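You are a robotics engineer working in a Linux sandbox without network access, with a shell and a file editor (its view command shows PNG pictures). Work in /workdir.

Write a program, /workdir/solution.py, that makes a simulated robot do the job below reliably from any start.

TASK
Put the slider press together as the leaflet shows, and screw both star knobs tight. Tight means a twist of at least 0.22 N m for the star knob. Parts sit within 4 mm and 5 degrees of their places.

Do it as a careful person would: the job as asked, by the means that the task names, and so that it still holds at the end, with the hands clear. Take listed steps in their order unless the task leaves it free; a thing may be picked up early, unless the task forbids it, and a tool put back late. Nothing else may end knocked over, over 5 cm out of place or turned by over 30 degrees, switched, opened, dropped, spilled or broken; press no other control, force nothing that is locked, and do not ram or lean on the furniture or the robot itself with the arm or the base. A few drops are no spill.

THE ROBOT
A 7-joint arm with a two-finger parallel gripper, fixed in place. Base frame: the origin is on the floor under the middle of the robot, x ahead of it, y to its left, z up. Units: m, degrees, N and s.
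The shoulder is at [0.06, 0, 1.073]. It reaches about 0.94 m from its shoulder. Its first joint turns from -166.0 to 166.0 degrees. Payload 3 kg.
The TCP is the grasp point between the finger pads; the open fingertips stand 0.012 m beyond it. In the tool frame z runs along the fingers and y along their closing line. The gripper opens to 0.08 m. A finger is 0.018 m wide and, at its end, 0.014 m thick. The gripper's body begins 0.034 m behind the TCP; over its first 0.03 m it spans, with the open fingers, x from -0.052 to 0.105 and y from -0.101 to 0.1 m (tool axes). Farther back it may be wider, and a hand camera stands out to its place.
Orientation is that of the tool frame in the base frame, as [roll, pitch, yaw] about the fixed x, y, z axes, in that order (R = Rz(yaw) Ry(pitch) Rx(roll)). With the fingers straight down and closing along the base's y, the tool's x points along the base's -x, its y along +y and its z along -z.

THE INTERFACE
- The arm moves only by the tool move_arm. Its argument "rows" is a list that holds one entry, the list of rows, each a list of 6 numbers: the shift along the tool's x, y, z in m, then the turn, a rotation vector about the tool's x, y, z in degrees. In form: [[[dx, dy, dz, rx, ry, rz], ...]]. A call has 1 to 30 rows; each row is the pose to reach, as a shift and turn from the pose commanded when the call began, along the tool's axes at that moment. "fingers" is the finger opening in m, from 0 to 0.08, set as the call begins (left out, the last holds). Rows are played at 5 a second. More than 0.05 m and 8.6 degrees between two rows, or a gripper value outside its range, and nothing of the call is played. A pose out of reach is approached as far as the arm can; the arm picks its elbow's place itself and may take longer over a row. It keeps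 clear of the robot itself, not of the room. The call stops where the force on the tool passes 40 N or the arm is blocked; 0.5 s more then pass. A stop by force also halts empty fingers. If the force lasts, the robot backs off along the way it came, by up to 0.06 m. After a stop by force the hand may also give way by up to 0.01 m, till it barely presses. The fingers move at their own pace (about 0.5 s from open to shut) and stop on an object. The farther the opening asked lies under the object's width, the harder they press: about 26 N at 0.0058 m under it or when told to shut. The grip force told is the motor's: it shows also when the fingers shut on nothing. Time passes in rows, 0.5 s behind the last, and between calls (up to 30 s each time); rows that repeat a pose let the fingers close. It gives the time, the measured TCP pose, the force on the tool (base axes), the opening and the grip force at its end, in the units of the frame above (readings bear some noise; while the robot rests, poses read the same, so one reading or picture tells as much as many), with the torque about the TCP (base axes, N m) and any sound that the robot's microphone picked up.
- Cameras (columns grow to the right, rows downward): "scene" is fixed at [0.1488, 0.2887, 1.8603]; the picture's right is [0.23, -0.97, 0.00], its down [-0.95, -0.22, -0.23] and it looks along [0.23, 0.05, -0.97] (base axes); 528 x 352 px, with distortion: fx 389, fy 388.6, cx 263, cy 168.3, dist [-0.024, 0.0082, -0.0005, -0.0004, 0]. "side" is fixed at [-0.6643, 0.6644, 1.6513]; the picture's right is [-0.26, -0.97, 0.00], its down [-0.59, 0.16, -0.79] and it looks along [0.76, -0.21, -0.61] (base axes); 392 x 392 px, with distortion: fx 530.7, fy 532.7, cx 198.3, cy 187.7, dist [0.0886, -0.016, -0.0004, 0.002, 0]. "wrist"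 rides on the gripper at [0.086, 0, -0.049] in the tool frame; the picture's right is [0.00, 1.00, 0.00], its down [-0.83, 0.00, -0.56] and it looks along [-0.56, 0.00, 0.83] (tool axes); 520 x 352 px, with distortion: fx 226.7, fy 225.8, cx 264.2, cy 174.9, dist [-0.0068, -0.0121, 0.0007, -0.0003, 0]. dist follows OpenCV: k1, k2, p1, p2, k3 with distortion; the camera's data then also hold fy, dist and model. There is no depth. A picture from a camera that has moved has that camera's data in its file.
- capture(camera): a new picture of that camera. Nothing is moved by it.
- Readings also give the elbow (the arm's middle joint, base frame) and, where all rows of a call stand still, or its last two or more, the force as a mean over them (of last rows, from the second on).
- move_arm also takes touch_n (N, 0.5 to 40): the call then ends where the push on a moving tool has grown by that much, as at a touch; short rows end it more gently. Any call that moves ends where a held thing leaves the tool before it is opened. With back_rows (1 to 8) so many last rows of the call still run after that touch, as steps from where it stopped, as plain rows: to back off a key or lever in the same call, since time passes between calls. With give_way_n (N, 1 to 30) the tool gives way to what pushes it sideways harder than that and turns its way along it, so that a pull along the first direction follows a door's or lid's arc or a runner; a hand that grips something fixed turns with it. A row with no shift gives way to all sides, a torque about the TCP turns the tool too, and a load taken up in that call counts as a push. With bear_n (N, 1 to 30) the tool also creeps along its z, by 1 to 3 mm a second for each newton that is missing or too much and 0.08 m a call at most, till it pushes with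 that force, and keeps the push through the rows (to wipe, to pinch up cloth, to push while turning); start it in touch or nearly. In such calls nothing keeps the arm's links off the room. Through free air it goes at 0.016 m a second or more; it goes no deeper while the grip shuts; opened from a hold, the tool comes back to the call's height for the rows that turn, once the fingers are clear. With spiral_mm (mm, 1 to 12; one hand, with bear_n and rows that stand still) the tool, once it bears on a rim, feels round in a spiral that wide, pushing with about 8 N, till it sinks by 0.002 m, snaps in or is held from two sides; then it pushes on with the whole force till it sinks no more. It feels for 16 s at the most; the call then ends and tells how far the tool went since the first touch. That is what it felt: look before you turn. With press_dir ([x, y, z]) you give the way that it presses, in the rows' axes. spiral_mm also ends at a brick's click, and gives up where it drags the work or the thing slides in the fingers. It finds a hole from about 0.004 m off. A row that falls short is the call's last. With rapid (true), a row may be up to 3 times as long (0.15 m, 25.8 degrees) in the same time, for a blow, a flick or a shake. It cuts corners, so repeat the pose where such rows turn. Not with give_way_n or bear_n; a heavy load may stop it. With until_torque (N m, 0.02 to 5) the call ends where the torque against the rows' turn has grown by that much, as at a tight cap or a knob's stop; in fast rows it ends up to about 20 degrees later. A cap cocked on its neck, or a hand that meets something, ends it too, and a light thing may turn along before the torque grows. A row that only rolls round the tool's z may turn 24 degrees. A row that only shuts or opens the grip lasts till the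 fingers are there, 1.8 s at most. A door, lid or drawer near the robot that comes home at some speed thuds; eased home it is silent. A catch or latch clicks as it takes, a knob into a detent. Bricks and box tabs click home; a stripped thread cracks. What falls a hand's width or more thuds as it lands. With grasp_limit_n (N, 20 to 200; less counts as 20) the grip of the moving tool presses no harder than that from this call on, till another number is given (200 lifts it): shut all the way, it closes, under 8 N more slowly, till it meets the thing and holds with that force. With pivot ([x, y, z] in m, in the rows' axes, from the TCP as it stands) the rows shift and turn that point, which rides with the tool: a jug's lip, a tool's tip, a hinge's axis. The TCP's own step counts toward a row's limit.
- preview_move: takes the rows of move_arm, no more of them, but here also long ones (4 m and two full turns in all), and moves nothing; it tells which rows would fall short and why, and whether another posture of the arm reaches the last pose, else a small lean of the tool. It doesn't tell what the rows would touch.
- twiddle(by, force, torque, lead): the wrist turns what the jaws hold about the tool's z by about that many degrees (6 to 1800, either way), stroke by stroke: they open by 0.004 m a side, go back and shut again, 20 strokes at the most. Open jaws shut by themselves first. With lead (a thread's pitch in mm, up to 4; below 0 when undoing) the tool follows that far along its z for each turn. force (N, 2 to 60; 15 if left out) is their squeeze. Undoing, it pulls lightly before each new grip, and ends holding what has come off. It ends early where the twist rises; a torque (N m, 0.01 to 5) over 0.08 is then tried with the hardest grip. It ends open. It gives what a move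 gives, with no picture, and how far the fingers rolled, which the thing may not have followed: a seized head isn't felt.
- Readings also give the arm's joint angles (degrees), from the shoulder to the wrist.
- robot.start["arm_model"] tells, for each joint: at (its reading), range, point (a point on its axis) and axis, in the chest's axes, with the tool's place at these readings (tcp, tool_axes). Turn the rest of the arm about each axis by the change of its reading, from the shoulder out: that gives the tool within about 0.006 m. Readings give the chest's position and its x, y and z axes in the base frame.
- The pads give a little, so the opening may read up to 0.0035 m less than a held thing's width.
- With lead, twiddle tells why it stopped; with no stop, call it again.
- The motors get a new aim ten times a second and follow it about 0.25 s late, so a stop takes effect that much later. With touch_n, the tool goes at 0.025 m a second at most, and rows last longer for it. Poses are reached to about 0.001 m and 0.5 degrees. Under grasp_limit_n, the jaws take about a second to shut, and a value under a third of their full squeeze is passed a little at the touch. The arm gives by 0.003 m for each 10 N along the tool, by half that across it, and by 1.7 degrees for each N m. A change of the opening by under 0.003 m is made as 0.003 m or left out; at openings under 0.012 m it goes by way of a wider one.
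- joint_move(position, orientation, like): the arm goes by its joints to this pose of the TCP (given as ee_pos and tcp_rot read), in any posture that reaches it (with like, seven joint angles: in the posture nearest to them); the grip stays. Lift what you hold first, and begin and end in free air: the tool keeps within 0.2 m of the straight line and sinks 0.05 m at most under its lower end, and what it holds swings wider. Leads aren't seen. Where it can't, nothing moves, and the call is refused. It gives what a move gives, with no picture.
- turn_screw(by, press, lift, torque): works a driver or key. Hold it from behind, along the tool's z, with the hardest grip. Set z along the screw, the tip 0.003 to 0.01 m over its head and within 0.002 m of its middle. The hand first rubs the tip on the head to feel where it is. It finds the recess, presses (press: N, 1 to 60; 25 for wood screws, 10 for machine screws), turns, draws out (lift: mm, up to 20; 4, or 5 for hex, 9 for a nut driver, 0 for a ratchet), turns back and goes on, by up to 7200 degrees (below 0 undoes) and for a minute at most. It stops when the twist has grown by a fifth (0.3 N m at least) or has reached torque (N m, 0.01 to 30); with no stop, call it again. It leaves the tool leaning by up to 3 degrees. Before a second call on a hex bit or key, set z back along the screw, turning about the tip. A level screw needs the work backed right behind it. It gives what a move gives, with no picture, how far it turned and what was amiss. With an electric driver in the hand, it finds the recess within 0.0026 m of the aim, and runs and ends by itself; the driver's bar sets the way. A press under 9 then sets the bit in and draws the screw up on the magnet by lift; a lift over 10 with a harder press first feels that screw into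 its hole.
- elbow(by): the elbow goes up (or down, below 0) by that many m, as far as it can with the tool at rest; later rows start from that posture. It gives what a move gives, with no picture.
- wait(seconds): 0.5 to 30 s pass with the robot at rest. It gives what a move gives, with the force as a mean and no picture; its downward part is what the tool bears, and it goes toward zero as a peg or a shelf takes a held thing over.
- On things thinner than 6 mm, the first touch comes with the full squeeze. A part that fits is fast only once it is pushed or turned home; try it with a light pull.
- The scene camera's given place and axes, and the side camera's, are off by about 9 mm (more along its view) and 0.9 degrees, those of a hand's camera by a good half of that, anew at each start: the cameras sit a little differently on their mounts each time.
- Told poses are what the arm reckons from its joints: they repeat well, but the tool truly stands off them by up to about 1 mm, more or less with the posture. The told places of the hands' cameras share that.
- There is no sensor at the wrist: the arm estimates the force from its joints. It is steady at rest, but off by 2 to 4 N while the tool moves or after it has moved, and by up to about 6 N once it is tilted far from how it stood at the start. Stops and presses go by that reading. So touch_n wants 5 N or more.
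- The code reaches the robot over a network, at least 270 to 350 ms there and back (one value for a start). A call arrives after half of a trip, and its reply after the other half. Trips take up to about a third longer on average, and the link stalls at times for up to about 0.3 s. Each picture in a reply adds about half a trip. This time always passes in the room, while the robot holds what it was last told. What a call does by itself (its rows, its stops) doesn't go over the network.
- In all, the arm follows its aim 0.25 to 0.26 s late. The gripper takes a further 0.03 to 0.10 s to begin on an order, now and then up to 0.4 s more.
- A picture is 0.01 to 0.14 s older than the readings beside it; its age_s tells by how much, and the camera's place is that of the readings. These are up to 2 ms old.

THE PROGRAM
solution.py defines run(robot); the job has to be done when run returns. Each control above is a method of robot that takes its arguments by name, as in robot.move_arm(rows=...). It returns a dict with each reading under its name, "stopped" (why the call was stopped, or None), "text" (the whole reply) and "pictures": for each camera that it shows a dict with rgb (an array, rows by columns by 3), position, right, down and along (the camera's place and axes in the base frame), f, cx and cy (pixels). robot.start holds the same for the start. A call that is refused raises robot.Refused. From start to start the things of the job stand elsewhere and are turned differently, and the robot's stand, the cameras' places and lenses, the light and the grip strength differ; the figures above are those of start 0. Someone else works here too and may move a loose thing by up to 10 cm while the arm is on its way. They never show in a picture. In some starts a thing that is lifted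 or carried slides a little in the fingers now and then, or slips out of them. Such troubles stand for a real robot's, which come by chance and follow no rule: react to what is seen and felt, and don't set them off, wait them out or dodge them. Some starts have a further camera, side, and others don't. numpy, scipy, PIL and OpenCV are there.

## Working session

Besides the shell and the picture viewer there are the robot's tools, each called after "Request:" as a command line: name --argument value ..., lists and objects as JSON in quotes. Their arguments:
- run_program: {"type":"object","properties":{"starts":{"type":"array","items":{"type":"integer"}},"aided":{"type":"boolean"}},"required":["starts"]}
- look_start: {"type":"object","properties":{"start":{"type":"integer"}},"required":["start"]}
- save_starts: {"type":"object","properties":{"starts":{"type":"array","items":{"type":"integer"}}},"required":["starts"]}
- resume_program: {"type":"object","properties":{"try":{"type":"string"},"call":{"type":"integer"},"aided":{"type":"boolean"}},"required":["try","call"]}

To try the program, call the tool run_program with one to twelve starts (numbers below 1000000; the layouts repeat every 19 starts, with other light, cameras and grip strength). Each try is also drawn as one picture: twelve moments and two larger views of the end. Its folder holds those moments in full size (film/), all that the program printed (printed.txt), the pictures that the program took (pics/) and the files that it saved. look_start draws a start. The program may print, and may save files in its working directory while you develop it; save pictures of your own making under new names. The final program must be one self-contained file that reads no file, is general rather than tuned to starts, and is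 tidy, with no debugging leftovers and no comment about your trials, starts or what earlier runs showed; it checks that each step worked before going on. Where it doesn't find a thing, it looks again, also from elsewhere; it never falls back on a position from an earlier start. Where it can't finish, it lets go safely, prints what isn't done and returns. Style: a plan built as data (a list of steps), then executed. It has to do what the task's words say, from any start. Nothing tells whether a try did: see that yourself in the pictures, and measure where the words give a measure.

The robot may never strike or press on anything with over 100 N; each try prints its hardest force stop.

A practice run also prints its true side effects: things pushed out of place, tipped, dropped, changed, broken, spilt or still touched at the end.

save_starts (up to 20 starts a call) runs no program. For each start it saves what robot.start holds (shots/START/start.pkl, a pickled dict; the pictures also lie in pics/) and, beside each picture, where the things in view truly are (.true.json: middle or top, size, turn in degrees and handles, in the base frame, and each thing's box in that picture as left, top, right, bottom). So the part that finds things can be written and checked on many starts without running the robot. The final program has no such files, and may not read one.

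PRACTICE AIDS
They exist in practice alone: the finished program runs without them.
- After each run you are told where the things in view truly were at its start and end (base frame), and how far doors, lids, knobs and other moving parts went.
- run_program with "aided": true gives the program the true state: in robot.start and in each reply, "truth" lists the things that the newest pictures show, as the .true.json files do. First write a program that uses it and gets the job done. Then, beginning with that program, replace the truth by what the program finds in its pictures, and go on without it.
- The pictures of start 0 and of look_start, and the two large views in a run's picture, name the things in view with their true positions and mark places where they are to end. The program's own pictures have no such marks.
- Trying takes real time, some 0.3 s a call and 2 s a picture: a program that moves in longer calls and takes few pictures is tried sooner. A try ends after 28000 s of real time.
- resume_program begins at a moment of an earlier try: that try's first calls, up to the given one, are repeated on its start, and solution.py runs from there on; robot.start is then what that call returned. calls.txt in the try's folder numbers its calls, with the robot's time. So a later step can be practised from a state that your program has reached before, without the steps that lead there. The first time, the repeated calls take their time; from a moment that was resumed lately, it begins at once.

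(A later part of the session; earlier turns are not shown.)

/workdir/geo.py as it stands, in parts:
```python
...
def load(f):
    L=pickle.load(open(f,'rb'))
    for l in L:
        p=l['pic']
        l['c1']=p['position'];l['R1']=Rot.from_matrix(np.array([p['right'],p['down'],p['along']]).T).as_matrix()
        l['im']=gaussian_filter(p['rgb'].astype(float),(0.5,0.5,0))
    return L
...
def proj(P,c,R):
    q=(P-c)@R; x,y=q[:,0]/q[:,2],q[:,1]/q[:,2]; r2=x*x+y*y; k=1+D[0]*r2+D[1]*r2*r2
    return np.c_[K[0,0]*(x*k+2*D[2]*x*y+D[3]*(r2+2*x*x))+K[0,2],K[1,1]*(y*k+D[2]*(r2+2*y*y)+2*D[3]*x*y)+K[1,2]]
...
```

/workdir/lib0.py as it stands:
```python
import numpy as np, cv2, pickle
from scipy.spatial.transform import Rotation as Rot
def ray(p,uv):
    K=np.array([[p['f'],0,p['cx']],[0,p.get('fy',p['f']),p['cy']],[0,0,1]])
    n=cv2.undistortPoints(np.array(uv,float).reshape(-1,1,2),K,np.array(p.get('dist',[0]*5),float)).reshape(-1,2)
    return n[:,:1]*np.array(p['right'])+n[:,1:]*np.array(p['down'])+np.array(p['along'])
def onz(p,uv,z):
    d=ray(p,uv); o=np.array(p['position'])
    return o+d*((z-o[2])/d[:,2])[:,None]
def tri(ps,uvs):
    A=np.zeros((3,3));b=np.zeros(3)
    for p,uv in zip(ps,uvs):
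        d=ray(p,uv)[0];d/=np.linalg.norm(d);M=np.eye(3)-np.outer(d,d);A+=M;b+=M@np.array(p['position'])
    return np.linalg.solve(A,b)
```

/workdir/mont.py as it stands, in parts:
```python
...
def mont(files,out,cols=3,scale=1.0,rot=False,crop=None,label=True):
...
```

```bash
cd /workdir; ls -la; wc -l *.py; ls runs | head -50
```

```text
total 88
drwxr-xr-x  7 agent agent 4096 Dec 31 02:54 .
drwxr-xr-x 22 root  root  4096 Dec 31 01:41 ..
-rw-r--r--  1 agent agent 3175 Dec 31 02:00 ba.py
-rw-r--r--  1 agent agent 1753 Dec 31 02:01 g1.py
-rw-r--r--  1 agent agent 1854 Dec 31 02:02 g2.py
-rw-r--r--  1 agent agent 2825 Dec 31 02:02 g3.py
-rw-r--r--  1 agent agent 1130 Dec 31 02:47 g4.py
-rw-r--r--  1 agent agent 2408 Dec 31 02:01 geo.py
-rw-r--r--  1 agent agent  196 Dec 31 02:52 h0.pkl
-rw-r--r--  1 agent agent  697 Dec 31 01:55 lib0.py
-rw-r--r--  1 agent agent  756 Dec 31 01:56 mont.py
-rw-r--r--  1 agent agent 4482 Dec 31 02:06 mot.py
drwxr-xr-x  2 agent agent 4096 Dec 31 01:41 pics
drwxr-xr-x 29 agent agent 4096 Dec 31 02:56 runs
drwxr-xr-x 21 agent agent 4096 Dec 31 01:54 shots
-rw-r--r--  1 agent agent 5372 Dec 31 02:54 solution.py
drwxr-xr-x  3 agent agent 4096 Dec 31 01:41 start0
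drwxr-xr-x  2 agent agent 4096 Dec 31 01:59 v
-rw-r--r--  1 agent agent  244 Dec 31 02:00 x0.pkl
   55 ba.py
   31 g1.py
   30 g2.py
   32 g3.py
   21 g4.py
   45 geo.py
   14 lib0.py
   14 mont.py
   70 mot.py
   87 solution.py
  399 total
002_start12
003_start0
004_start0
005_start0
006_start0
007_start0
008_start0
009_start0
010_start0
010_start1
010_start2
010_start3
010_start4
010_start5
010_start6
010_start7
010_start8
010_start9
011_start10
011_start11
011_start12
011_start13
011_start14
011_start15
011_start16
011_start17
011_start18
```

```bash
cd /workdir; cat mot.py; cat solution.py; cat geo.py g2.py mont.py
```

```text
import numpy as np, cv2, pickle, time
from scipy.spatial.transform import Rotation as Rot
np.set_printoptions(precision=4,suppress=True,linewidth=170)
def down(az,tilt=0):
    return Rot.from_euler('z',az,degrees=True)*Rot.from_euler('y',-tilt,degrees=True)*Rot.from_euler('xyz',[180,0,180],degrees=True)
class Arm:
    def __init__(s,robot):
        s.r=robot; s.last=robot.start; s.log=[]
    def pose(s):
        return np.array(s.last['ee_pos']),Rot.from_euler('xyz',s.last['tcp_rot'],degrees=True)
    def az(s):
        p,R=s.pose();v=-R.apply([1,0,0]);return s.wrap(np.degrees(np.arctan2(v[1],v[0])),p)
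    def wrap(s,az,p):
        m=np.degrees(np.arctan2(p[1],p[0]-.06))+45; return (az-m+180)%360-180+m
    def go(s,p,az,step=0.04,tilt=0,**kw):
        az=s.wrap(az,p)
        a0=s.az();p0,_=s.pose()
        if abs(az-a0)>150:
            s.go((p0+p)/2,(az+a0)/2,step,tilt,**kw)
        p0,R0=s.pose();R=down(az,tilt)
        d=R0.inv().apply(np.array(p)-p0); w=np.degrees((R0.inv()*R).as_rotvec())
        n=int(min(30,max(1,np.ceil(np.linalg.norm(d)/step),np.ceil(np.linalg.norm(w)/8))))
        rows=[list(np.r_[d,w]*k/n) for k in range(1,n+1)]
        s.last=s.r.move_arm(rows=[rows],**kw)
        return s.last
    def fine(s,p,az,tol=0.0003,v=False):
        for i in range(4):
            s.go(p,az)
            e=s.pose()[0]-p
            if v: print('  fine',e*1000,np.degrees((s.pose()[1]*down(az).inv()).as_rotvec()))
            if np.linalg.norm(e[:2])<tol: break
    def rel(s,dz,n=1,**kw):
        s.last=s.r.move_arm(rows=[[[0,0,dz*k/n,0,0,0] for k in range(1,n+1)]],**kw); return s.last
    def grip(s,w,**kw):
        s.last=s.r.move_arm(rows=[[[0]*6]*2],fingers=w,**kw); return s.last
    def say(s,tag,ref=None):
        l=s.last;print(tag,'t',l['time'],(np.array(l['ee_pos'])-(0 if ref is None else ref))*1000,l['tcp_rot'],'F',l['contact_force'],'T',l['ft_torque'],'w',l['grip_width'],l['gripper_force'],l['stopped'] or '',{k:v for k,v in l.items() if k not in KNOWN} or '')
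    def shot(s,tag,cam='wrist'):
        c=s.r.capture(camera=cam);l=s.last
        s.log.append(dict(tag=tag,ee=l['ee_pos'],rot=l['tcp_rot'],j=l['joint angles'],w=l['grip_width'],pic=c['pictures'][cam]))
        pickle.dump(s.log,open('log.pkl','wb'))
KNOWN=['stopped', 'text', 'time', 'ee_pos', 'tcp_rot', 'contact_force', 'ft_torque', 'grip_width', 'gripper_force', 'joint angles', 'elbow', "joints allow a turn about the tool's z of", 'chest position', 'chest axes', 'pictures','truth']
B=np.array([.49655,.38465]);YAW=-140.1
def onbase(x,y,z): return np.r_[B+Rot.from_euler('z',YAW,degrees=True).apply([x,y,0])[:2],z]
def pegaz(sx,sy): return YAW+np.degrees(np.arctan2(-sy*43,sx*59.6))
def pick(a,x,y,z,az,w,tag):
    p=a.pose()[0];a.go([p[0],p[1],0.93],a.az())
    a.go([x,y,0.93],az,fingers=w);a.fine(np.array([x,y,z+0.06]),az);a.shot(tag+'_hover')
    a.go([x,y,z],az,step=0.02);a.say(tag+' down',[x,y,z]);a.grip(0);a.say(tag+' shut',[x,y,z]);a.shot(tag+'_shut')
    a.go([x,y,0.93],az,step=0.03);a.say(tag+' up');a.shot(tag+'_up')
def shift(a,p,step=0.02,**kw):
    p0,R0=a.pose();d=R0.inv().apply(np.array(p)-p0);n=int(min(30,max(1,np.ceil(np.linalg.norm(d)/step))))
    a.last=a.r.move_arm(rows=[[list(np.r_[d*k/n,0,0,0]) for k in range(1,n+1)]],**kw);return a.last
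def brief(a,P): return '%s F%s%s'%(np.round((a.pose()[0]-P)*1000,1),a.last['contact_force'],' STOP' if a.last['stopped'] else '')
def pick(a,x,y,z,az,w,tag,H=0.93):
    p=a.pose()[0];a.go([p[0],p[1],0.93],a.az(),fingers=w);P=np.array([x,y,z])
    a.go([x,y,0.93],az);a.go(P+[0,0,.07],az);a.shot(tag+'_hover')
    shift(a,P+[0,0,.03]);s=brief(a,P);shift(a,P,0.015);s+=brief(a,P);a.grip(0);print(tag,'pick',s,brief(a,P),a.last['grip_width']);a.shot(tag+'_shut')
    a.go([x,y,H],az,step=0.03);print('   up',a.last['contact_force'],a.last['grip_width'])
def place(a,P,az,clear,w,tag,tests=(),H=0.93,t=8):
    a.go([P[0],P[1],H],az);a.go(P+[0,0,clear+.025],az);a.shot(tag+'_over')
    ty=down(az).apply([0,1,0]);tx=down(az).apply([1,0,0])
    for dx,dy in list(tests)+[(0,0)]:
        Q=P+(dx*tx+dy*ty)/1000
        shift(a,Q+[0,0,clear+.012]);s=brief(a,P);shift(a,Q+[0,0,clear+.003]);s+=brief(a,P)
        shift(a,Q+[0,0,-.004],0.003,touch_n=t);print(tag,(dx,dy),s,'->',brief(a,P),a.last['grip_width'])
        if (dx,dy)!=(0,0): shift(a,np.r_[a.pose()[0][:2],P[2]+clear+.025])
    a.shot(tag+'_set')
    if w is None: return
    a.grip(w);shift(a,np.r_[a.pose()[0][:2],P[2]+0.07]);a.shot(tag+'_done')
import numpy as np, cv2, pickle, time
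from scipy.spatial.transform import Rotation as Rot
np.set_printoptions(precision=4,suppress=True,linewidth=170)
def down(az,tilt=0):
    return Rot.from_euler('z',az,degrees=True)*Rot.from_euler('y',-tilt,degrees=True)*Rot.from_euler('xyz',[180,0,180],degrees=True)
class Arm:
    def __init__(s,robot):
        s.r=robot; s.last=robot.start; s.log=[]
    def pose(s):
        return np.array(s.last['ee_pos']),Rot.from_euler('xyz',s.last['tcp_rot'],degrees=True)
    def az(s):
        p,R=s.pose();v=-R.apply([1,0,0]);return s.wrap(np.degrees(np.arctan2(v[1],v[0])),p)
    def wrap(s,az,p):
        m=np.degrees(np.arctan2(p[1],p[0]-.06))+45; return (az-m+180)%360-180+m
    def go(s,p,az,step=0.04,tilt=0,**kw):
        az=s.wrap(az,p)
        a0=s.az();p0,_=s.pose()
        if abs(az-a0)>150:
            s.go((p0+p)/2,(az+a0)/2,step,tilt,**kw)
        p0,R0=s.pose();R=down(az,tilt)
        d=R0.inv().apply(np.array(p)-p0); w=np.degrees((R0.inv()*R).as_rotvec())
        n=int(min(30,max(1,np.ceil(np.linalg.norm(d)/step),np.ceil(np.linalg.norm(w)/8))))
        rows=[list(np.r_[d,w]*k/n) for k in range(1,n+1)]
        s.last=s.r.move_arm(rows=[rows],**kw)
        return s.last
    def fine(s,p,az,tol=0.0003,v=False):
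        for i in range(4):
            s.go(p,az)
            e=s.pose()[0]-p
            if v: print('  fine',e*1000,np.degrees((s.pose()[1]*down(az).inv()).as_rotvec()))
            if np.linalg.norm(e[:2])<tol: break
    def rel(s,dz,n=1,**kw):
        s.last=s.r.move_arm(rows=[[[0,0,dz*k/n,0,0,0] for k in range(1,n+1)]],**kw); return s.last
    def grip(s,w,**kw):
        s.last=s.r.move_arm(rows=[[[0]*6]*2],fingers=w,**kw); return s.last
    def say(s,tag,ref=None):
        l=s.last;print(tag,'t',l['time'],(np.array(l['ee_pos'])-(0 if ref is None else ref))*1000,l['tcp_rot'],'F',l['contact_force'],'T',l['ft_torque'],'w',l['grip_width'],l['gripper_force'],l['stopped'] or '',{k:v for k,v in l.items() if k not in KNOWN} or '')
    def shot(s,tag,cam='wrist'):
        c=s.r.capture(camera=cam);l=s.last
        s.log.append(dict(tag=tag,ee=l['ee_pos'],rot=l['tcp_rot'],j=l['joint angles'],w=l['grip_width'],pic=c['pictures'][cam]))
        pickle.dump(s.log,open('log.pkl','wb'))
KNOWN=['stopped', 'text', 'time', 'ee_pos', 'tcp_rot', 'contact_force', 'ft_torque', 'grip_width', 'gripper_force', 'joint angles', 'elbow', "joints allow a turn about the tool's z of", 'chest position', 'chest axes', 'pictures','truth']
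B=np.array([.49655,.38465]);YAW=-140.1
def onbase(x,y,z): return np.r_[B+Rot.from_euler('z',YAW,degrees=True).apply([x,y,0])[:2],z]
def pegaz(sx,sy): return YAW+np.degrees(np.arctan2(-sy*43,sx*59.6))
def pick(a,x,y,z,az,w,tag):
    p=a.pose()[0];a.go([p[0],p[1],0.93],a.az())
    a.go([x,y,0.93],az,fingers=w);a.fine(np.array([x,y,z+0.06]),az);a.shot(tag+'_hover')
    a.go([x,y,z],az,step=0.02);a.say(tag+' down',[x,y,z]);a.grip(0);a.say(tag+' shut',[x,y,z]);a.shot(tag+'_shut')
    a.go([x,y,0.93],az,step=0.03);a.say(tag+' up');a.shot(tag+'_up')
def shift(a,p,step=0.02,**kw):
    p0,R0=a.pose();d=R0.inv().apply(np.array(p)-p0);n=int(min(30,max(1,np.ceil(np.linalg.norm(d)/step))))
    a.last=a.r.move_arm(rows=[[list(np.r_[d*k/n,0,0,0]) for k in range(1,n+1)]],**kw);return a.last
def brief(a,P): return '%s F%s%s'%(np.round((a.pose()[0]-P)*1000,1),a.last['contact_force'],' STOP' if a.last['stopped'] else '')
def pick(a,x,y,z,az,w,tag,H=0.93):
    p=a.pose()[0];a.go([p[0],p[1],0.93],a.az(),fingers=w);P=np.array([x,y,z])
    a.go([x,y,0.93],az);a.go(P+[0,0,.07],az);a.shot(tag+'_hover')
    shift(a,P+[0,0,.03]);s=brief(a,P);shift(a,P,0.015);s+=brief(a,P);a.grip(0);print(tag,'pick',s,brief(a,P),a.last['grip_width']);a.shot(tag+'_shut')
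    a.go([x,y,H],az,step=0.03);print('   up',a.last['contact_force'],a.last['grip_width'])
def place(a,P,az,clear,w,tag,tests=(),H=0.93,t=8):
    a.go([P[0],P[1],H],az);a.go(P+[0,0,clear+.025],az);a.shot(tag+'_over')
    ty=down(az).apply([0,1,0]);tx=down(az).apply([1,0,0])
    for dx,dy in list(tests)+[(0,0)]:
        Q=P+(dx*tx+dy*ty)/1000
        shift(a,Q+[0,0,clear+.012]);s=brief(a,P);shift(a,Q+[0,0,clear+.003]);s+=brief(a,P)
        shift(a,Q+[0,0,-.004],0.003,touch_n=t);print(tag,(dx,dy),s,'->',brief(a,P),a.last['grip_width'])
        if (dx,dy)!=(0,0): shift(a,np.r_[a.pose()[0][:2],P[2]+clear+.025])
    a.shot(tag+'_set')
    if w is None: return
    a.grip(w);shift(a,np.r_[a.pose()[0][:2],P[2]+0.07]);a.shot(tag+'_done')
def campose(target,az,tilt,dist):
    R=down(az,tilt)
    return np.array(target)-dist*R.apply([-0.56,0,0.83])-R.apply([0.086,0,-0.049])
def run(robot):
    a=Arm(robot);T=robot.start['truth']
    get=lambda n:np.mean([t['centre'] for t in T if t['name']==n],0)[:2]
    b=get('press base');u=np.array([.707,-.707]);rad=lambda p:np.degrees(np.arctan2(p[1],p[0]-.06))
    mid=get('pressure plate')+[-.272,.145]
    p=a.pose()[0];a.go([p[0],p[1],1.03],a.az())
    for s in (.42,.21,0,-.21,-.42):
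        t=np.r_[mid+u*s,.74];az=rad(t)
        a.go(campose(t,az,-8,.37),az,tilt=-8);a.last=robot.wait(seconds=.5);a.shot('survey')
    for daz,tilt,d in ((-85,0,.26),(0,-22,.27),(85,0,.26),(170,-20,.28)):
        t=np.r_[b,.758];az=rad(t)+daz
        a.go(campose(t,az,tilt,d),az,tilt=tilt);a.shot('orbit')
    t=np.r_[b,.758];az=rad(t)+100
    a.go(campose(t,az,10,.4),az,tilt=10);a.shot('end')
from lib0 import *
from scipy.optimize import least_squares
from scipy.ndimage import map_coordinates,gaussian_filter
from mont import mont
np.set_printoptions(precision=2,suppress=True,linewidth=170)
def load(f):
    L=pickle.load(open(f,'rb'))
    for l in L:
        p=l['pic']
        l['c1']=p['position'];l['R1']=Rot.from_matrix(np.array([p['right'],p['down'],p['along']]).T).as_matrix()
        l['im']=gaussian_filter(p['rgb'].astype(float),(0.5,0.5,0))
    return L
K=np.array([[226.7,0,264.2],[0,225.8,174.9],[0,0,1]]);D=[-0.0068,-0.0121,0.0007,-0.0003]
def proj(P,c,R):
    q=(P-c)@R; x,y=q[:,0]/q[:,2],q[:,1]/q[:,2]; r2=x*x+y*y; k=1+D[0]*r2+D[1]*r2*r2
    return np.c_[K[0,0]*(x*k+2*D[2]*x*y+D[3]*(r2+2*x*x))+K[0,2],K[1,1]*(y*k+D[2]*(r2+2*y*y)+2*D[3]*x*y)+K[1,2]]
def cam(l,h):
    R=l['R1']; return l['c1']+R@h[:3],R@Rot.from_rotvec(h[3:]).as_matrix()
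def search(im,uv,n,w):
    s=np.arange(-w-1,w+1.01,0.5); t=n[:,::-1]*[1,-1]
    prof=0
    for a in (-1,0,1):
        pts=uv[:,None]+s[None,:,None]*n[:,None]+a*t[:,None]
        prof=prof+np.stack([map_coordinates(im[...,c],[pts[...,1],pts[...,0]],order=1,mode='nearest') for c in range(3)],-1)/3
    g=np.linalg.norm(prof[:,2:]-prof[:,:-2],axis=-1); s=s[1:-1]
    k0=g.argmax(1);k=np.clip(k0,1,len(s)-2);i=np.arange(len(g));a,b,c=g[i,k-1],g[i,k],g[i,k+1]
    return s[k]+0.5*np.clip((a-c)/(2*(a-2*b+c)-1e-9),-1,1),b*(k==k0)
def circ(x,y,z,r,n=60):
    a=np.arange(n)*2*np.pi/n
    return np.c_[x+r*np.cos(a),y+r*np.sin(a),np.full(n,z)],np.c_[-np.sin(a),np.cos(a),0*a]
def sil(x,y,z0,r0,z1,r1,c,n=10):
    d=c[:2]-[x,y];a=np.arctan2(d[1],d[0]);t=np.linspace(0,1,n);P=[];T=[]
    for sg in(1,-1):
        k=(r1-r0)/(z1-z0)
        b=a+sg*np.arccos(np.clip((r0+k*(c[2]-z0))/np.linalg.norm(d),-1,1));r=r0+t*(r1-r0)
        P.append(np.c_[x+r*np.cos(b),y+r*np.sin(b),z0+t*(z1-z0)]);T.append(np.tile([k*np.cos(b),k*np.sin(b),1],(n,1)))
    return np.vstack(P),np.vstack(T)
def draw(l,h,Ps,centre,half=60,S=6,gain=1.6):
    c,R=cam(l,h);u0=np.round(proj(np.array([centre]),c,R)[0]).astype(int)-half
    M=np.array([[S,0,-u0[0]*S],[0,S,-u0[1]*S]],float)
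    im=cv2.warpAffine(l['pic']['rgb'][...,::-1],M,(2*half*S,)*2,flags=cv2.INTER_CUBIC)
    im=(255*(im/255.)**(1/gain)).astype(np.uint8)
    for P in Ps:
        for u in proj(P,c,R): cv2.circle(im,tuple(int(v) for v in (u-u0)*S*16),16,(0,255,0),-1,cv2.LINE_AA,4)
    return im[::-1,::-1].copy()
from geo import *
L=load('runs/004_start0/log.pkl');h=np.r_[np.array([2.5,-.55,6.55])*1e-3,np.radians([.36,.31,-.51])]
pickle.dump(h,open('h0.pkl','wb'))
def fit(model,x,views,ws=(4,3,2,1.5,1.5),thr=4):
    x=np.array(x,float);x0=x.copy()
    C=[cam(L[i],h) for i in views]
    for w in ws:
        obs=[]
        for i,(c,R) in zip(views,C):
            P,Tn=model(x,c);uv=proj(P,c,R)
            t=proj(P+Tn*1e-4,c,R)-uv;t/=np.linalg.norm(t,axis=1)[:,None];n=t[:,::-1]*[1,-1]
            d,g=search(L[i]['im'],uv,n,w);obs.append((uv+d[:,None]*n,n,(g>thr)&(uv[:,1]<258)&(uv[:,1]>3)&(uv[:,0]>3)&(uv[:,0]<516)))
        res=lambda x:np.concatenate([(((proj(model(x,c)[0],c,R)-u)*n).sum(1))[m] for (c,R),(u,n,m) in zip(C,obs)]+[(x-x0)*20])
        r=least_squares(res,x,loss='cauchy',f_scale=0.1+w*0.15,x_scale=1e-3);x=r.x
    return x,np.median(np.abs(r.fun))
cat=lambda *a:(np.vstack([i[0] for i in a]),np.vstack([i[1] for i in a]))
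if __name__=='__main__':
    yaw=np.radians(-140.1);B=np.array([.4957,.3854]);Rz=np.array([[np.cos(yaw),-np.sin(yaw)],[np.sin(yaw),np.cos(yaw)]])
    ims=[]
    for sx in(1,-1):
        p=B+Rz@[sx*.104,0]
        m=lambda x,c:cat(sil(x[0],x[1],.765,x[2],.815,x[2],c),sil(x[0],x[1],.828,x[3],.843,x[3],c,6))
        x,e=fit(m,[*p,.005,.004],range(13),(6,4,3,2,1.5));print('post',Rz.T@(x[:2]-B)*1000,x*1000,e)
        for i in((0,8) if sx==1 else (3,8)):
            ims.append(draw(L[i],h,[m(x,cam(L[i],h)[0])[0],circ(*x[:2],.847,.003,12)[0],circ(*x[:2],.824,.005,12)[0],circ(*x[:2],.756,.005,12)[0]],[*x[:2],.81],50,5))
        for sy in(1,-1):
            p=B+Rz@[sx*.045,sy*.045]
            x,e=fit(lambda x,c:circ(*x,20),[*p,.759,.004],range(13));print('peg',Rz.T@(x[:2]-B)*1000,x*1000,e)
    for i in(8,3): ims.append(draw(L[i],h,[circ(*x,12)[0],circ(*x[:2],.756,.005,12)[0]],x[:3],12,20))
    mont(ims,'v/a.png',3)
import sys,cv2,numpy as np
def mont(files,out,cols=3,scale=1.0,rot=False,crop=None,label=True):
    ims=[]
    for f in files:
        im=cv2.imread(f) if isinstance(f,str) else f
        if crop: im=im[crop[1]:crop[3],crop[0]:crop[2]]
        if rot: im=im[::-1,::-1]
        im=cv2.resize(im,None,fx=scale,fy=scale,interpolation=cv2.INTER_CUBIC)
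        if label and isinstance(f,str): cv2.putText(im,f.split('/')[-1][:-4],(3,14),0,0.5,(0,255,255),1)
        ims.append(im)
    h=max(i.shape[0] for i in ims);w=max(i.shape[1] for i in ims)
    ims=[cv2.copyMakeBorder(i,0,h-i.shape[0],0,w-i.shape[1],0) for i in ims]
    while len(ims)%cols: ims.append(ims[0]*0)
    cv2.imwrite(out,np.vstack([np.hstack(ims[i:i+cols]) for i in range(0,len(ims),cols)]))
```

```bash
cd /workdir; cat > /tmp/m1.py <<'E'
import pickle,sys,cv2,numpy as np
sys.path.insert(0,'/workdir')
from mont import mont
def run(s): return pickle.load(open('runs/%s_start%d/log.pkl'%('010' if s<10 else '011',s),'rb'))
for s in map(int,sys.argv[1:]):
    L=run(s);st=pickle.load(open(f'shots/{s}/start.pkl','rb'))
    ims=[l['pic']['rgb'][::-1,::-1,::-1].copy() for l in L]+[st['pictures']['scene']['rgb'][...,::-1].copy(),st['pictures']['wrist']['rgb'][::-1,::-1,::-1].copy()]
    mont(ims,f'v/s{s}.png',3)
E
python3 /tmp/m1.py 0 5 12; cat lib0.py; cat shots/5/pics/*scene*.true.json | head -c 3000; ls shots/5/pics
```

```text
import numpy as np, cv2, pickle
from scipy.spatial.transform import Rotation as Rot
def ray(p,uv):
    K=np.array([[p['f'],0,p['cx']],[0,p.get('fy',p['f']),p['cy']],[0,0,1]])
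    n=cv2.undistortPoints(np.array(uv,float).reshape(-1,1,2),K,np.array(p.get('dist',[0]*5),float)).reshape(-1,2)
    return n[:,:1]*np.array(p['right'])+n[:,1:]*np.array(p['down'])+np.array(p['along'])
def onz(p,uv,z):
    d=ray(p,uv); o=np.array(p['position'])
    return o+d*((z-o[2])/d[:,2])[:,None]
def tri(ps,uvs):
    A=np.zeros((3,3));b=np.zeros(3)
    for p,uv in zip(ps,uvs):
        d=ray(p,uv)[0];d/=np.linalg.norm(d);M=np.eye(3)-np.outer(d,d);A+=M;b+=M@np.array(p['position'])
    return np.linalg.solve(A,b)
{"time_s": 0.0, "things": [{"name": "press base", "centre": [0.443, 0.394, 0.793], "size": [0.25, 0.17, 0.107], "yaw": -43.0, "tilt": 0, "foot_top_z": [0.74, 0.847], "box": [228, 130, 312, 210]}, {"name": "floor disc", "centre": [0.042, 0.63, 0.746], "size": [0.052, 0.052, 0.012], "yaw": -71.0, "tilt": 0, "foot_top_z": [0.74, 0.752], "box": [160, 94, 175, 108]}, {"name": "mould ring", "centre": [0.127, 0.724, 0.759], "size": [0.06, 0.06, 0.038], "yaw": 1.0, "tilt": 0, "foot_top_z": [0.74, 0.778], "box": [185, 70, 203, 89]}, {"name": "patty punch", "centre": [0.38, 0.623, 0.778], "size": [0.052, 0.052, 0.069], "yaw": -45.0, "tilt": 0, "foot_top_z": [0.744, 0.813], "box": [251, 101, 265, 116]}, {"name": "floor disc", "centre": [0.185, 0.525, 0.75], "size": [0.052, 0.052, 0.012], "yaw": -87.0, "tilt": 0, "foot_top_z": [0.744, 0.756], "box": [195, 122, 209, 136]}, {"name": "mould ring", "centre": [0.308, 0.551, 0.763], "size": [0.06, 0.06, 0.038], "yaw": -45.0, "tilt": 0, "foot_top_z": [0.744, 0.782], "box": [227, 114, 244, 133]}, {"name": "patty punch", "centre": [0.595, 0.225, 0.778], "size": [0.052, 0.052, 0.069], "yaw": -46.0, "tilt": 0, "foot_top_z": [0.744, 0.813], "box": [302, 213, 318, 228]}, {"name": "floor disc", "centre": [0.249, 0.61, 0.75], "size": [0.052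, 0.052, 0.012], "yaw": -45.0, "tilt": 0, "foot_top_z": [0.744, 0.756], "box": [215, 103, 230, 117]}, {"name": "mould ring", "centre": [0.262, 0.74, 0.763], "size": [0.06, 0.06, 0.038], "yaw": -45.0, "tilt": 0, "foot_top_z": [0.744, 0.782], "box": [222, 68, 238, 87]}, {"name": "patty punch", "centre": [0.815, 0.063, 0.774], "size": [0.052, 0.052, 0.069], "yaw": -40.0, "tilt": 0, "foot_top_z": [0.74, 0.809], "box": [367, 268, 384, 284]}, {"name": "floor disc", "centre": [0.148, 0.601, 0.75], "size": [0.052, 0.052, 0.012], "yaw": -143.0, "tilt": 0, "foot_top_z": [0.744, 0.756], "box": [188, 103, 202, 116]}, {"name": "mould ring", "centre": [0.303, 0.664, 0.763], "size": [0.06, 0.06, 0.038], "yaw": -120.0, "tilt": 0, "foot_top_z": [0.744, 0.782], "box": [230, 87, 247, 106]}, {"name": "patty punch", "centre": [0.656, 0.168, 0.778], "size": [0.052, 0.052, 0.069], "yaw": -139.0, "tilt": 0, "foot_top_z": [0.744, 0.813], "box": [319, 231, 336, 247]}, {"name": "pressure plate", "centre": [0.734, 0.244, 0.767], "size": [0.238, 0.116, 0.046], "yaw": -46.0, "tilt": 0, "foot_top_z": [0.744, 0.79], "box": [316, 182, 389, 258]}, {"name": "spacer sleeve", "centre": [0.732, -0.025, 0.771], "size": [0.021, 0.021, 0.062], "yaw": 10.0, "tilt": 0, "foot_top_z": [0.74, 0.802], "box": [345, 297, 356, 305]}, {"name": "spacer sleeve", "centre": [0.546, 0.172, 0.775], "size": [0.021, 0.021, 0.062], "yaw": -30.0, "tilt": 0, "foot_top_z": [0.744, 0.806], "box": [291, 227, 299, 237]}]}000_scene.json
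000_scene.png
000_scene.true.json
000_side.json
000_side.png
000_side.true.json
000_wrist.json
000_wrist.png
000_wrist.true.json
```

View /workdir/v/s0.png

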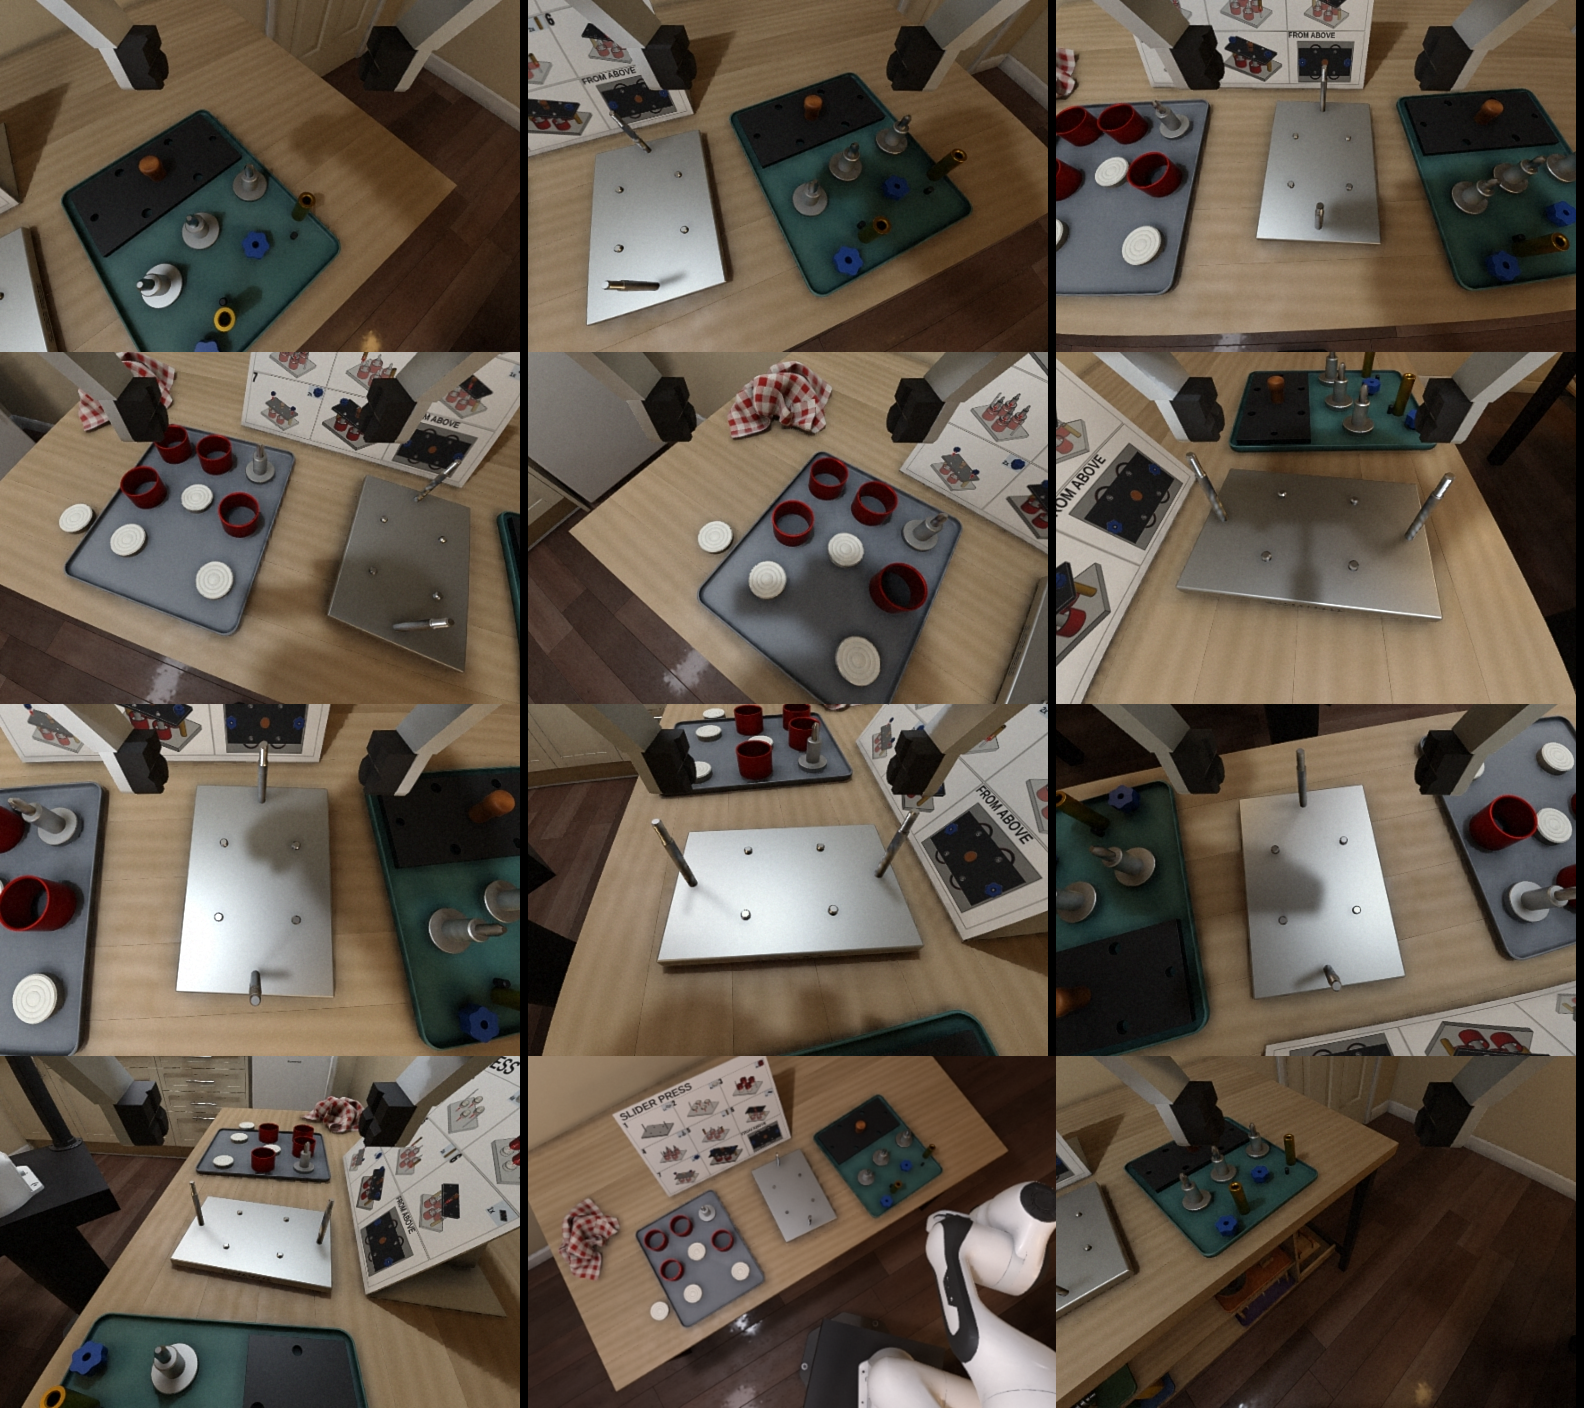

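View /workdir/v/s5.png

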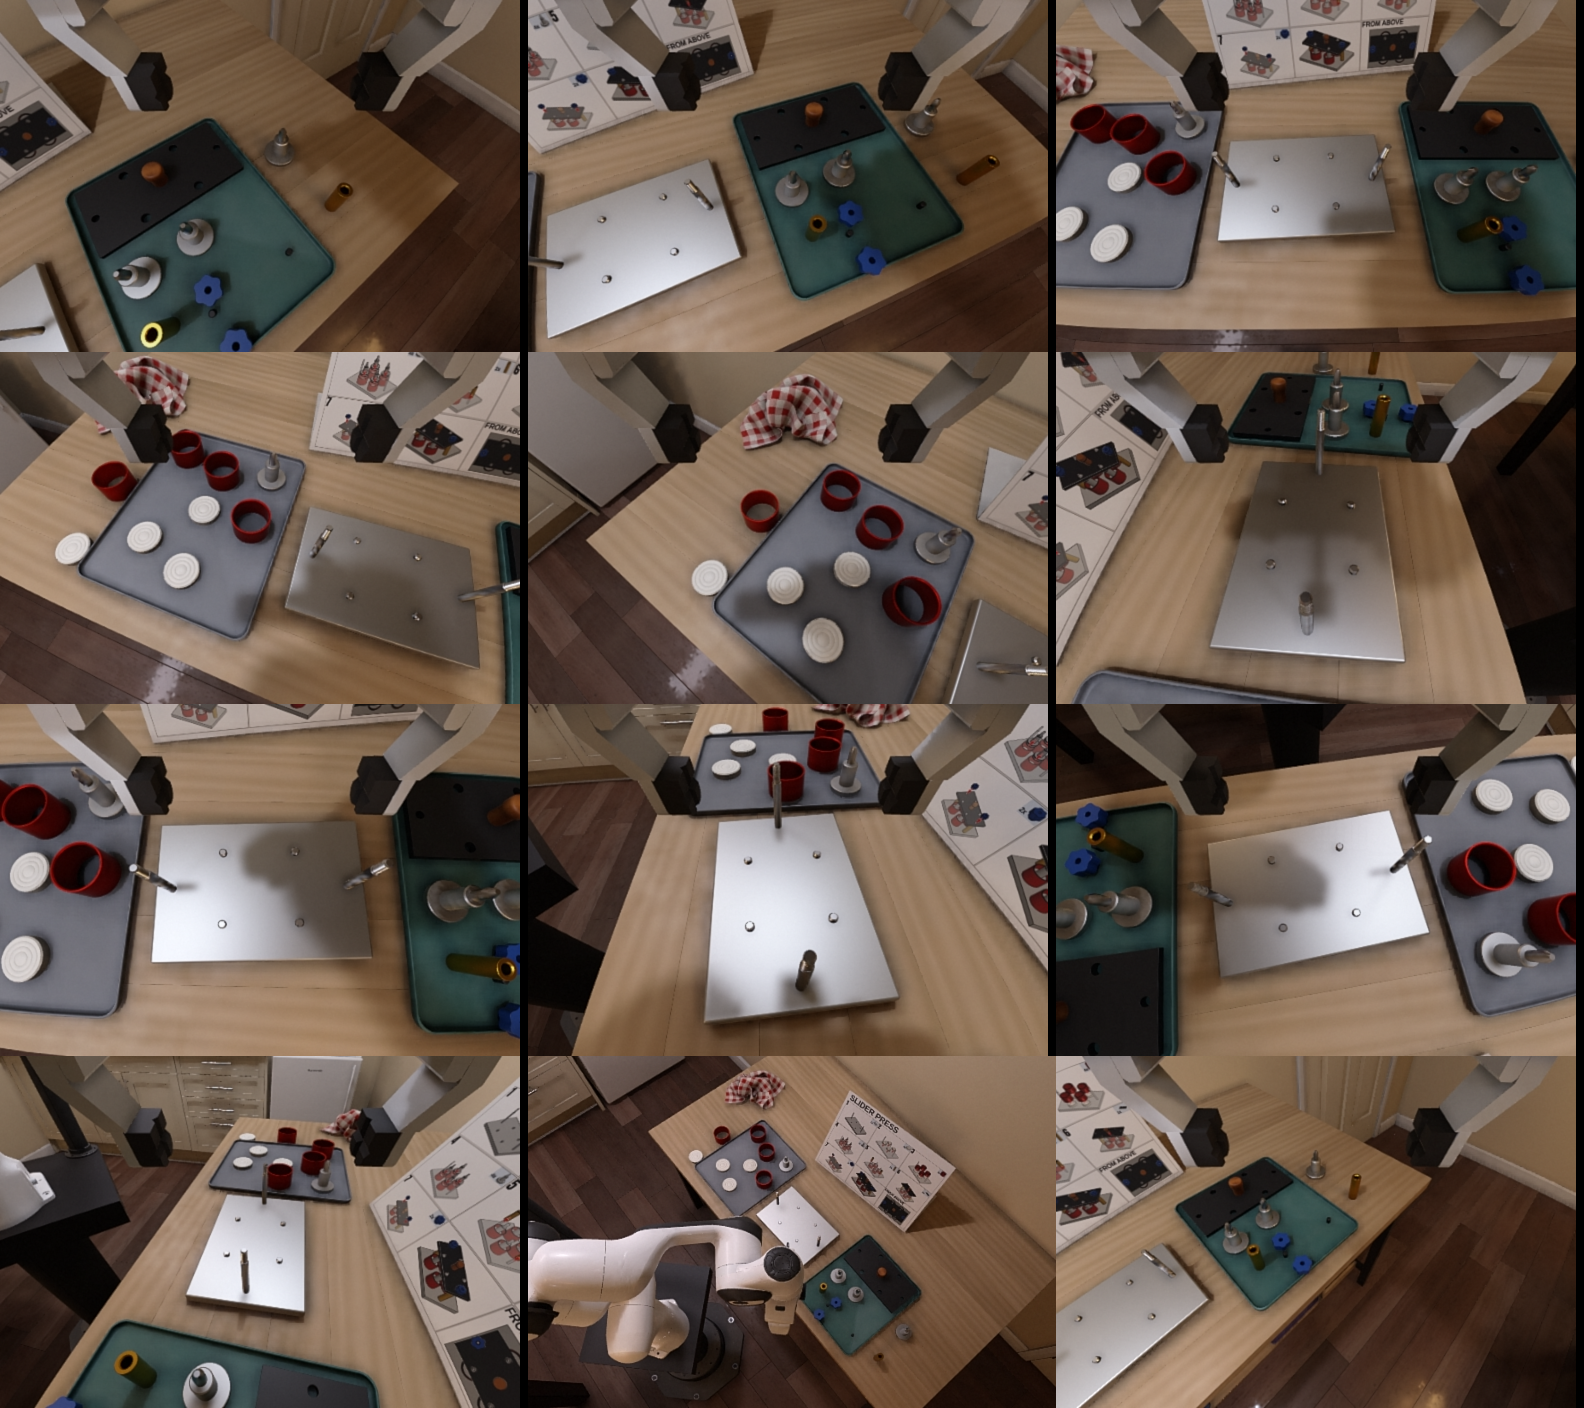

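```bash
cd /workdir; cat > dev.py <<'E'
import pickle,sys,cv2,json,numpy as np
from mont import mont
np.set_printoptions(precision=2,suppress=True,linewidth=170)
def log(s): return pickle.load(open('/workdir/runs/%s_start%d/log.pkl'%('010' if s<10 else '011',s),'rb'))
def start(s): return pickle.load(open(f'/workdir/shots/{s}/start.pkl','rb'))
def truth(s):
    import glob
    out=[]
    for f in glob.glob(f'/workdir/shots/{s}/pics/*.true.json'):
        for t in json.load(open(f))['things']:
            if not any(o['name']==t['name'] and np.allclose(o['centre'],t['centre'],atol=.003) for o in out): out.append(t)
    return out
E
cat > /tmp/m2.py <<'E'
import sys;sys.path.insert(0,'/workdir')
from dev import *
from geo import proj
u=np.array([.707,-.707]);v=np.array([.707,.707]);o=np.array([.47,.40])
res=.002
U,V=np.meshgrid(np.arange(-.62,.62,res),np.arange(.33,-.28,-res))
P=np.c_[o+U.reshape(-1,1)*u+V.reshape(-1,1)*v,np.full(U.size,.755)]
ims=[]
for s in range(19):
    best=np.full(U.size,-1.);out=np.zeros((U.size,3),np.uint8)
    for l in log(s)[:5]:
        p=l['pic'];R=np.array([p['right'],p['down'],p['along']]).T;c=np.array(p['position'])
        uv=proj(P,c,R);q=(P-c)@R
        ok=(q[:,2]>0)&(abs(q[:,0]/q[:,2])<1.2)&(abs(q[:,1]/q[:,2])<.8)&(uv[:,0]>0)&(uv[:,0]<519)&(uv[:,1]>0)&(uv[:,1]<351)&((uv[:,1]<235)|(abs(uv[:,0]-264)<70))
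        w=np.where(ok,1/(abs((P[:,:2]-c[:2])@u)+.01),-2)
        im=cv2.remap(p['rgb'],uv[:,0].reshape(U.shape).astype('f4'),uv[:,1].reshape(U.shape).astype('f4'),1).reshape(-1,3)
        m=w>best;out[m]=im[m];best[m]=w[m]
    im=out.reshape(*U.shape,3)[...,::-1].copy();cv2.putText(im,str(s),(5,20),0,.7,(0,255,255),2);ims.append(im)
mont(ims[:10],'v/a.png',2);mont(ims[10:],'v/b.png',2)
E
python3 /tmp/m2.py
```

```text
(no output)
```

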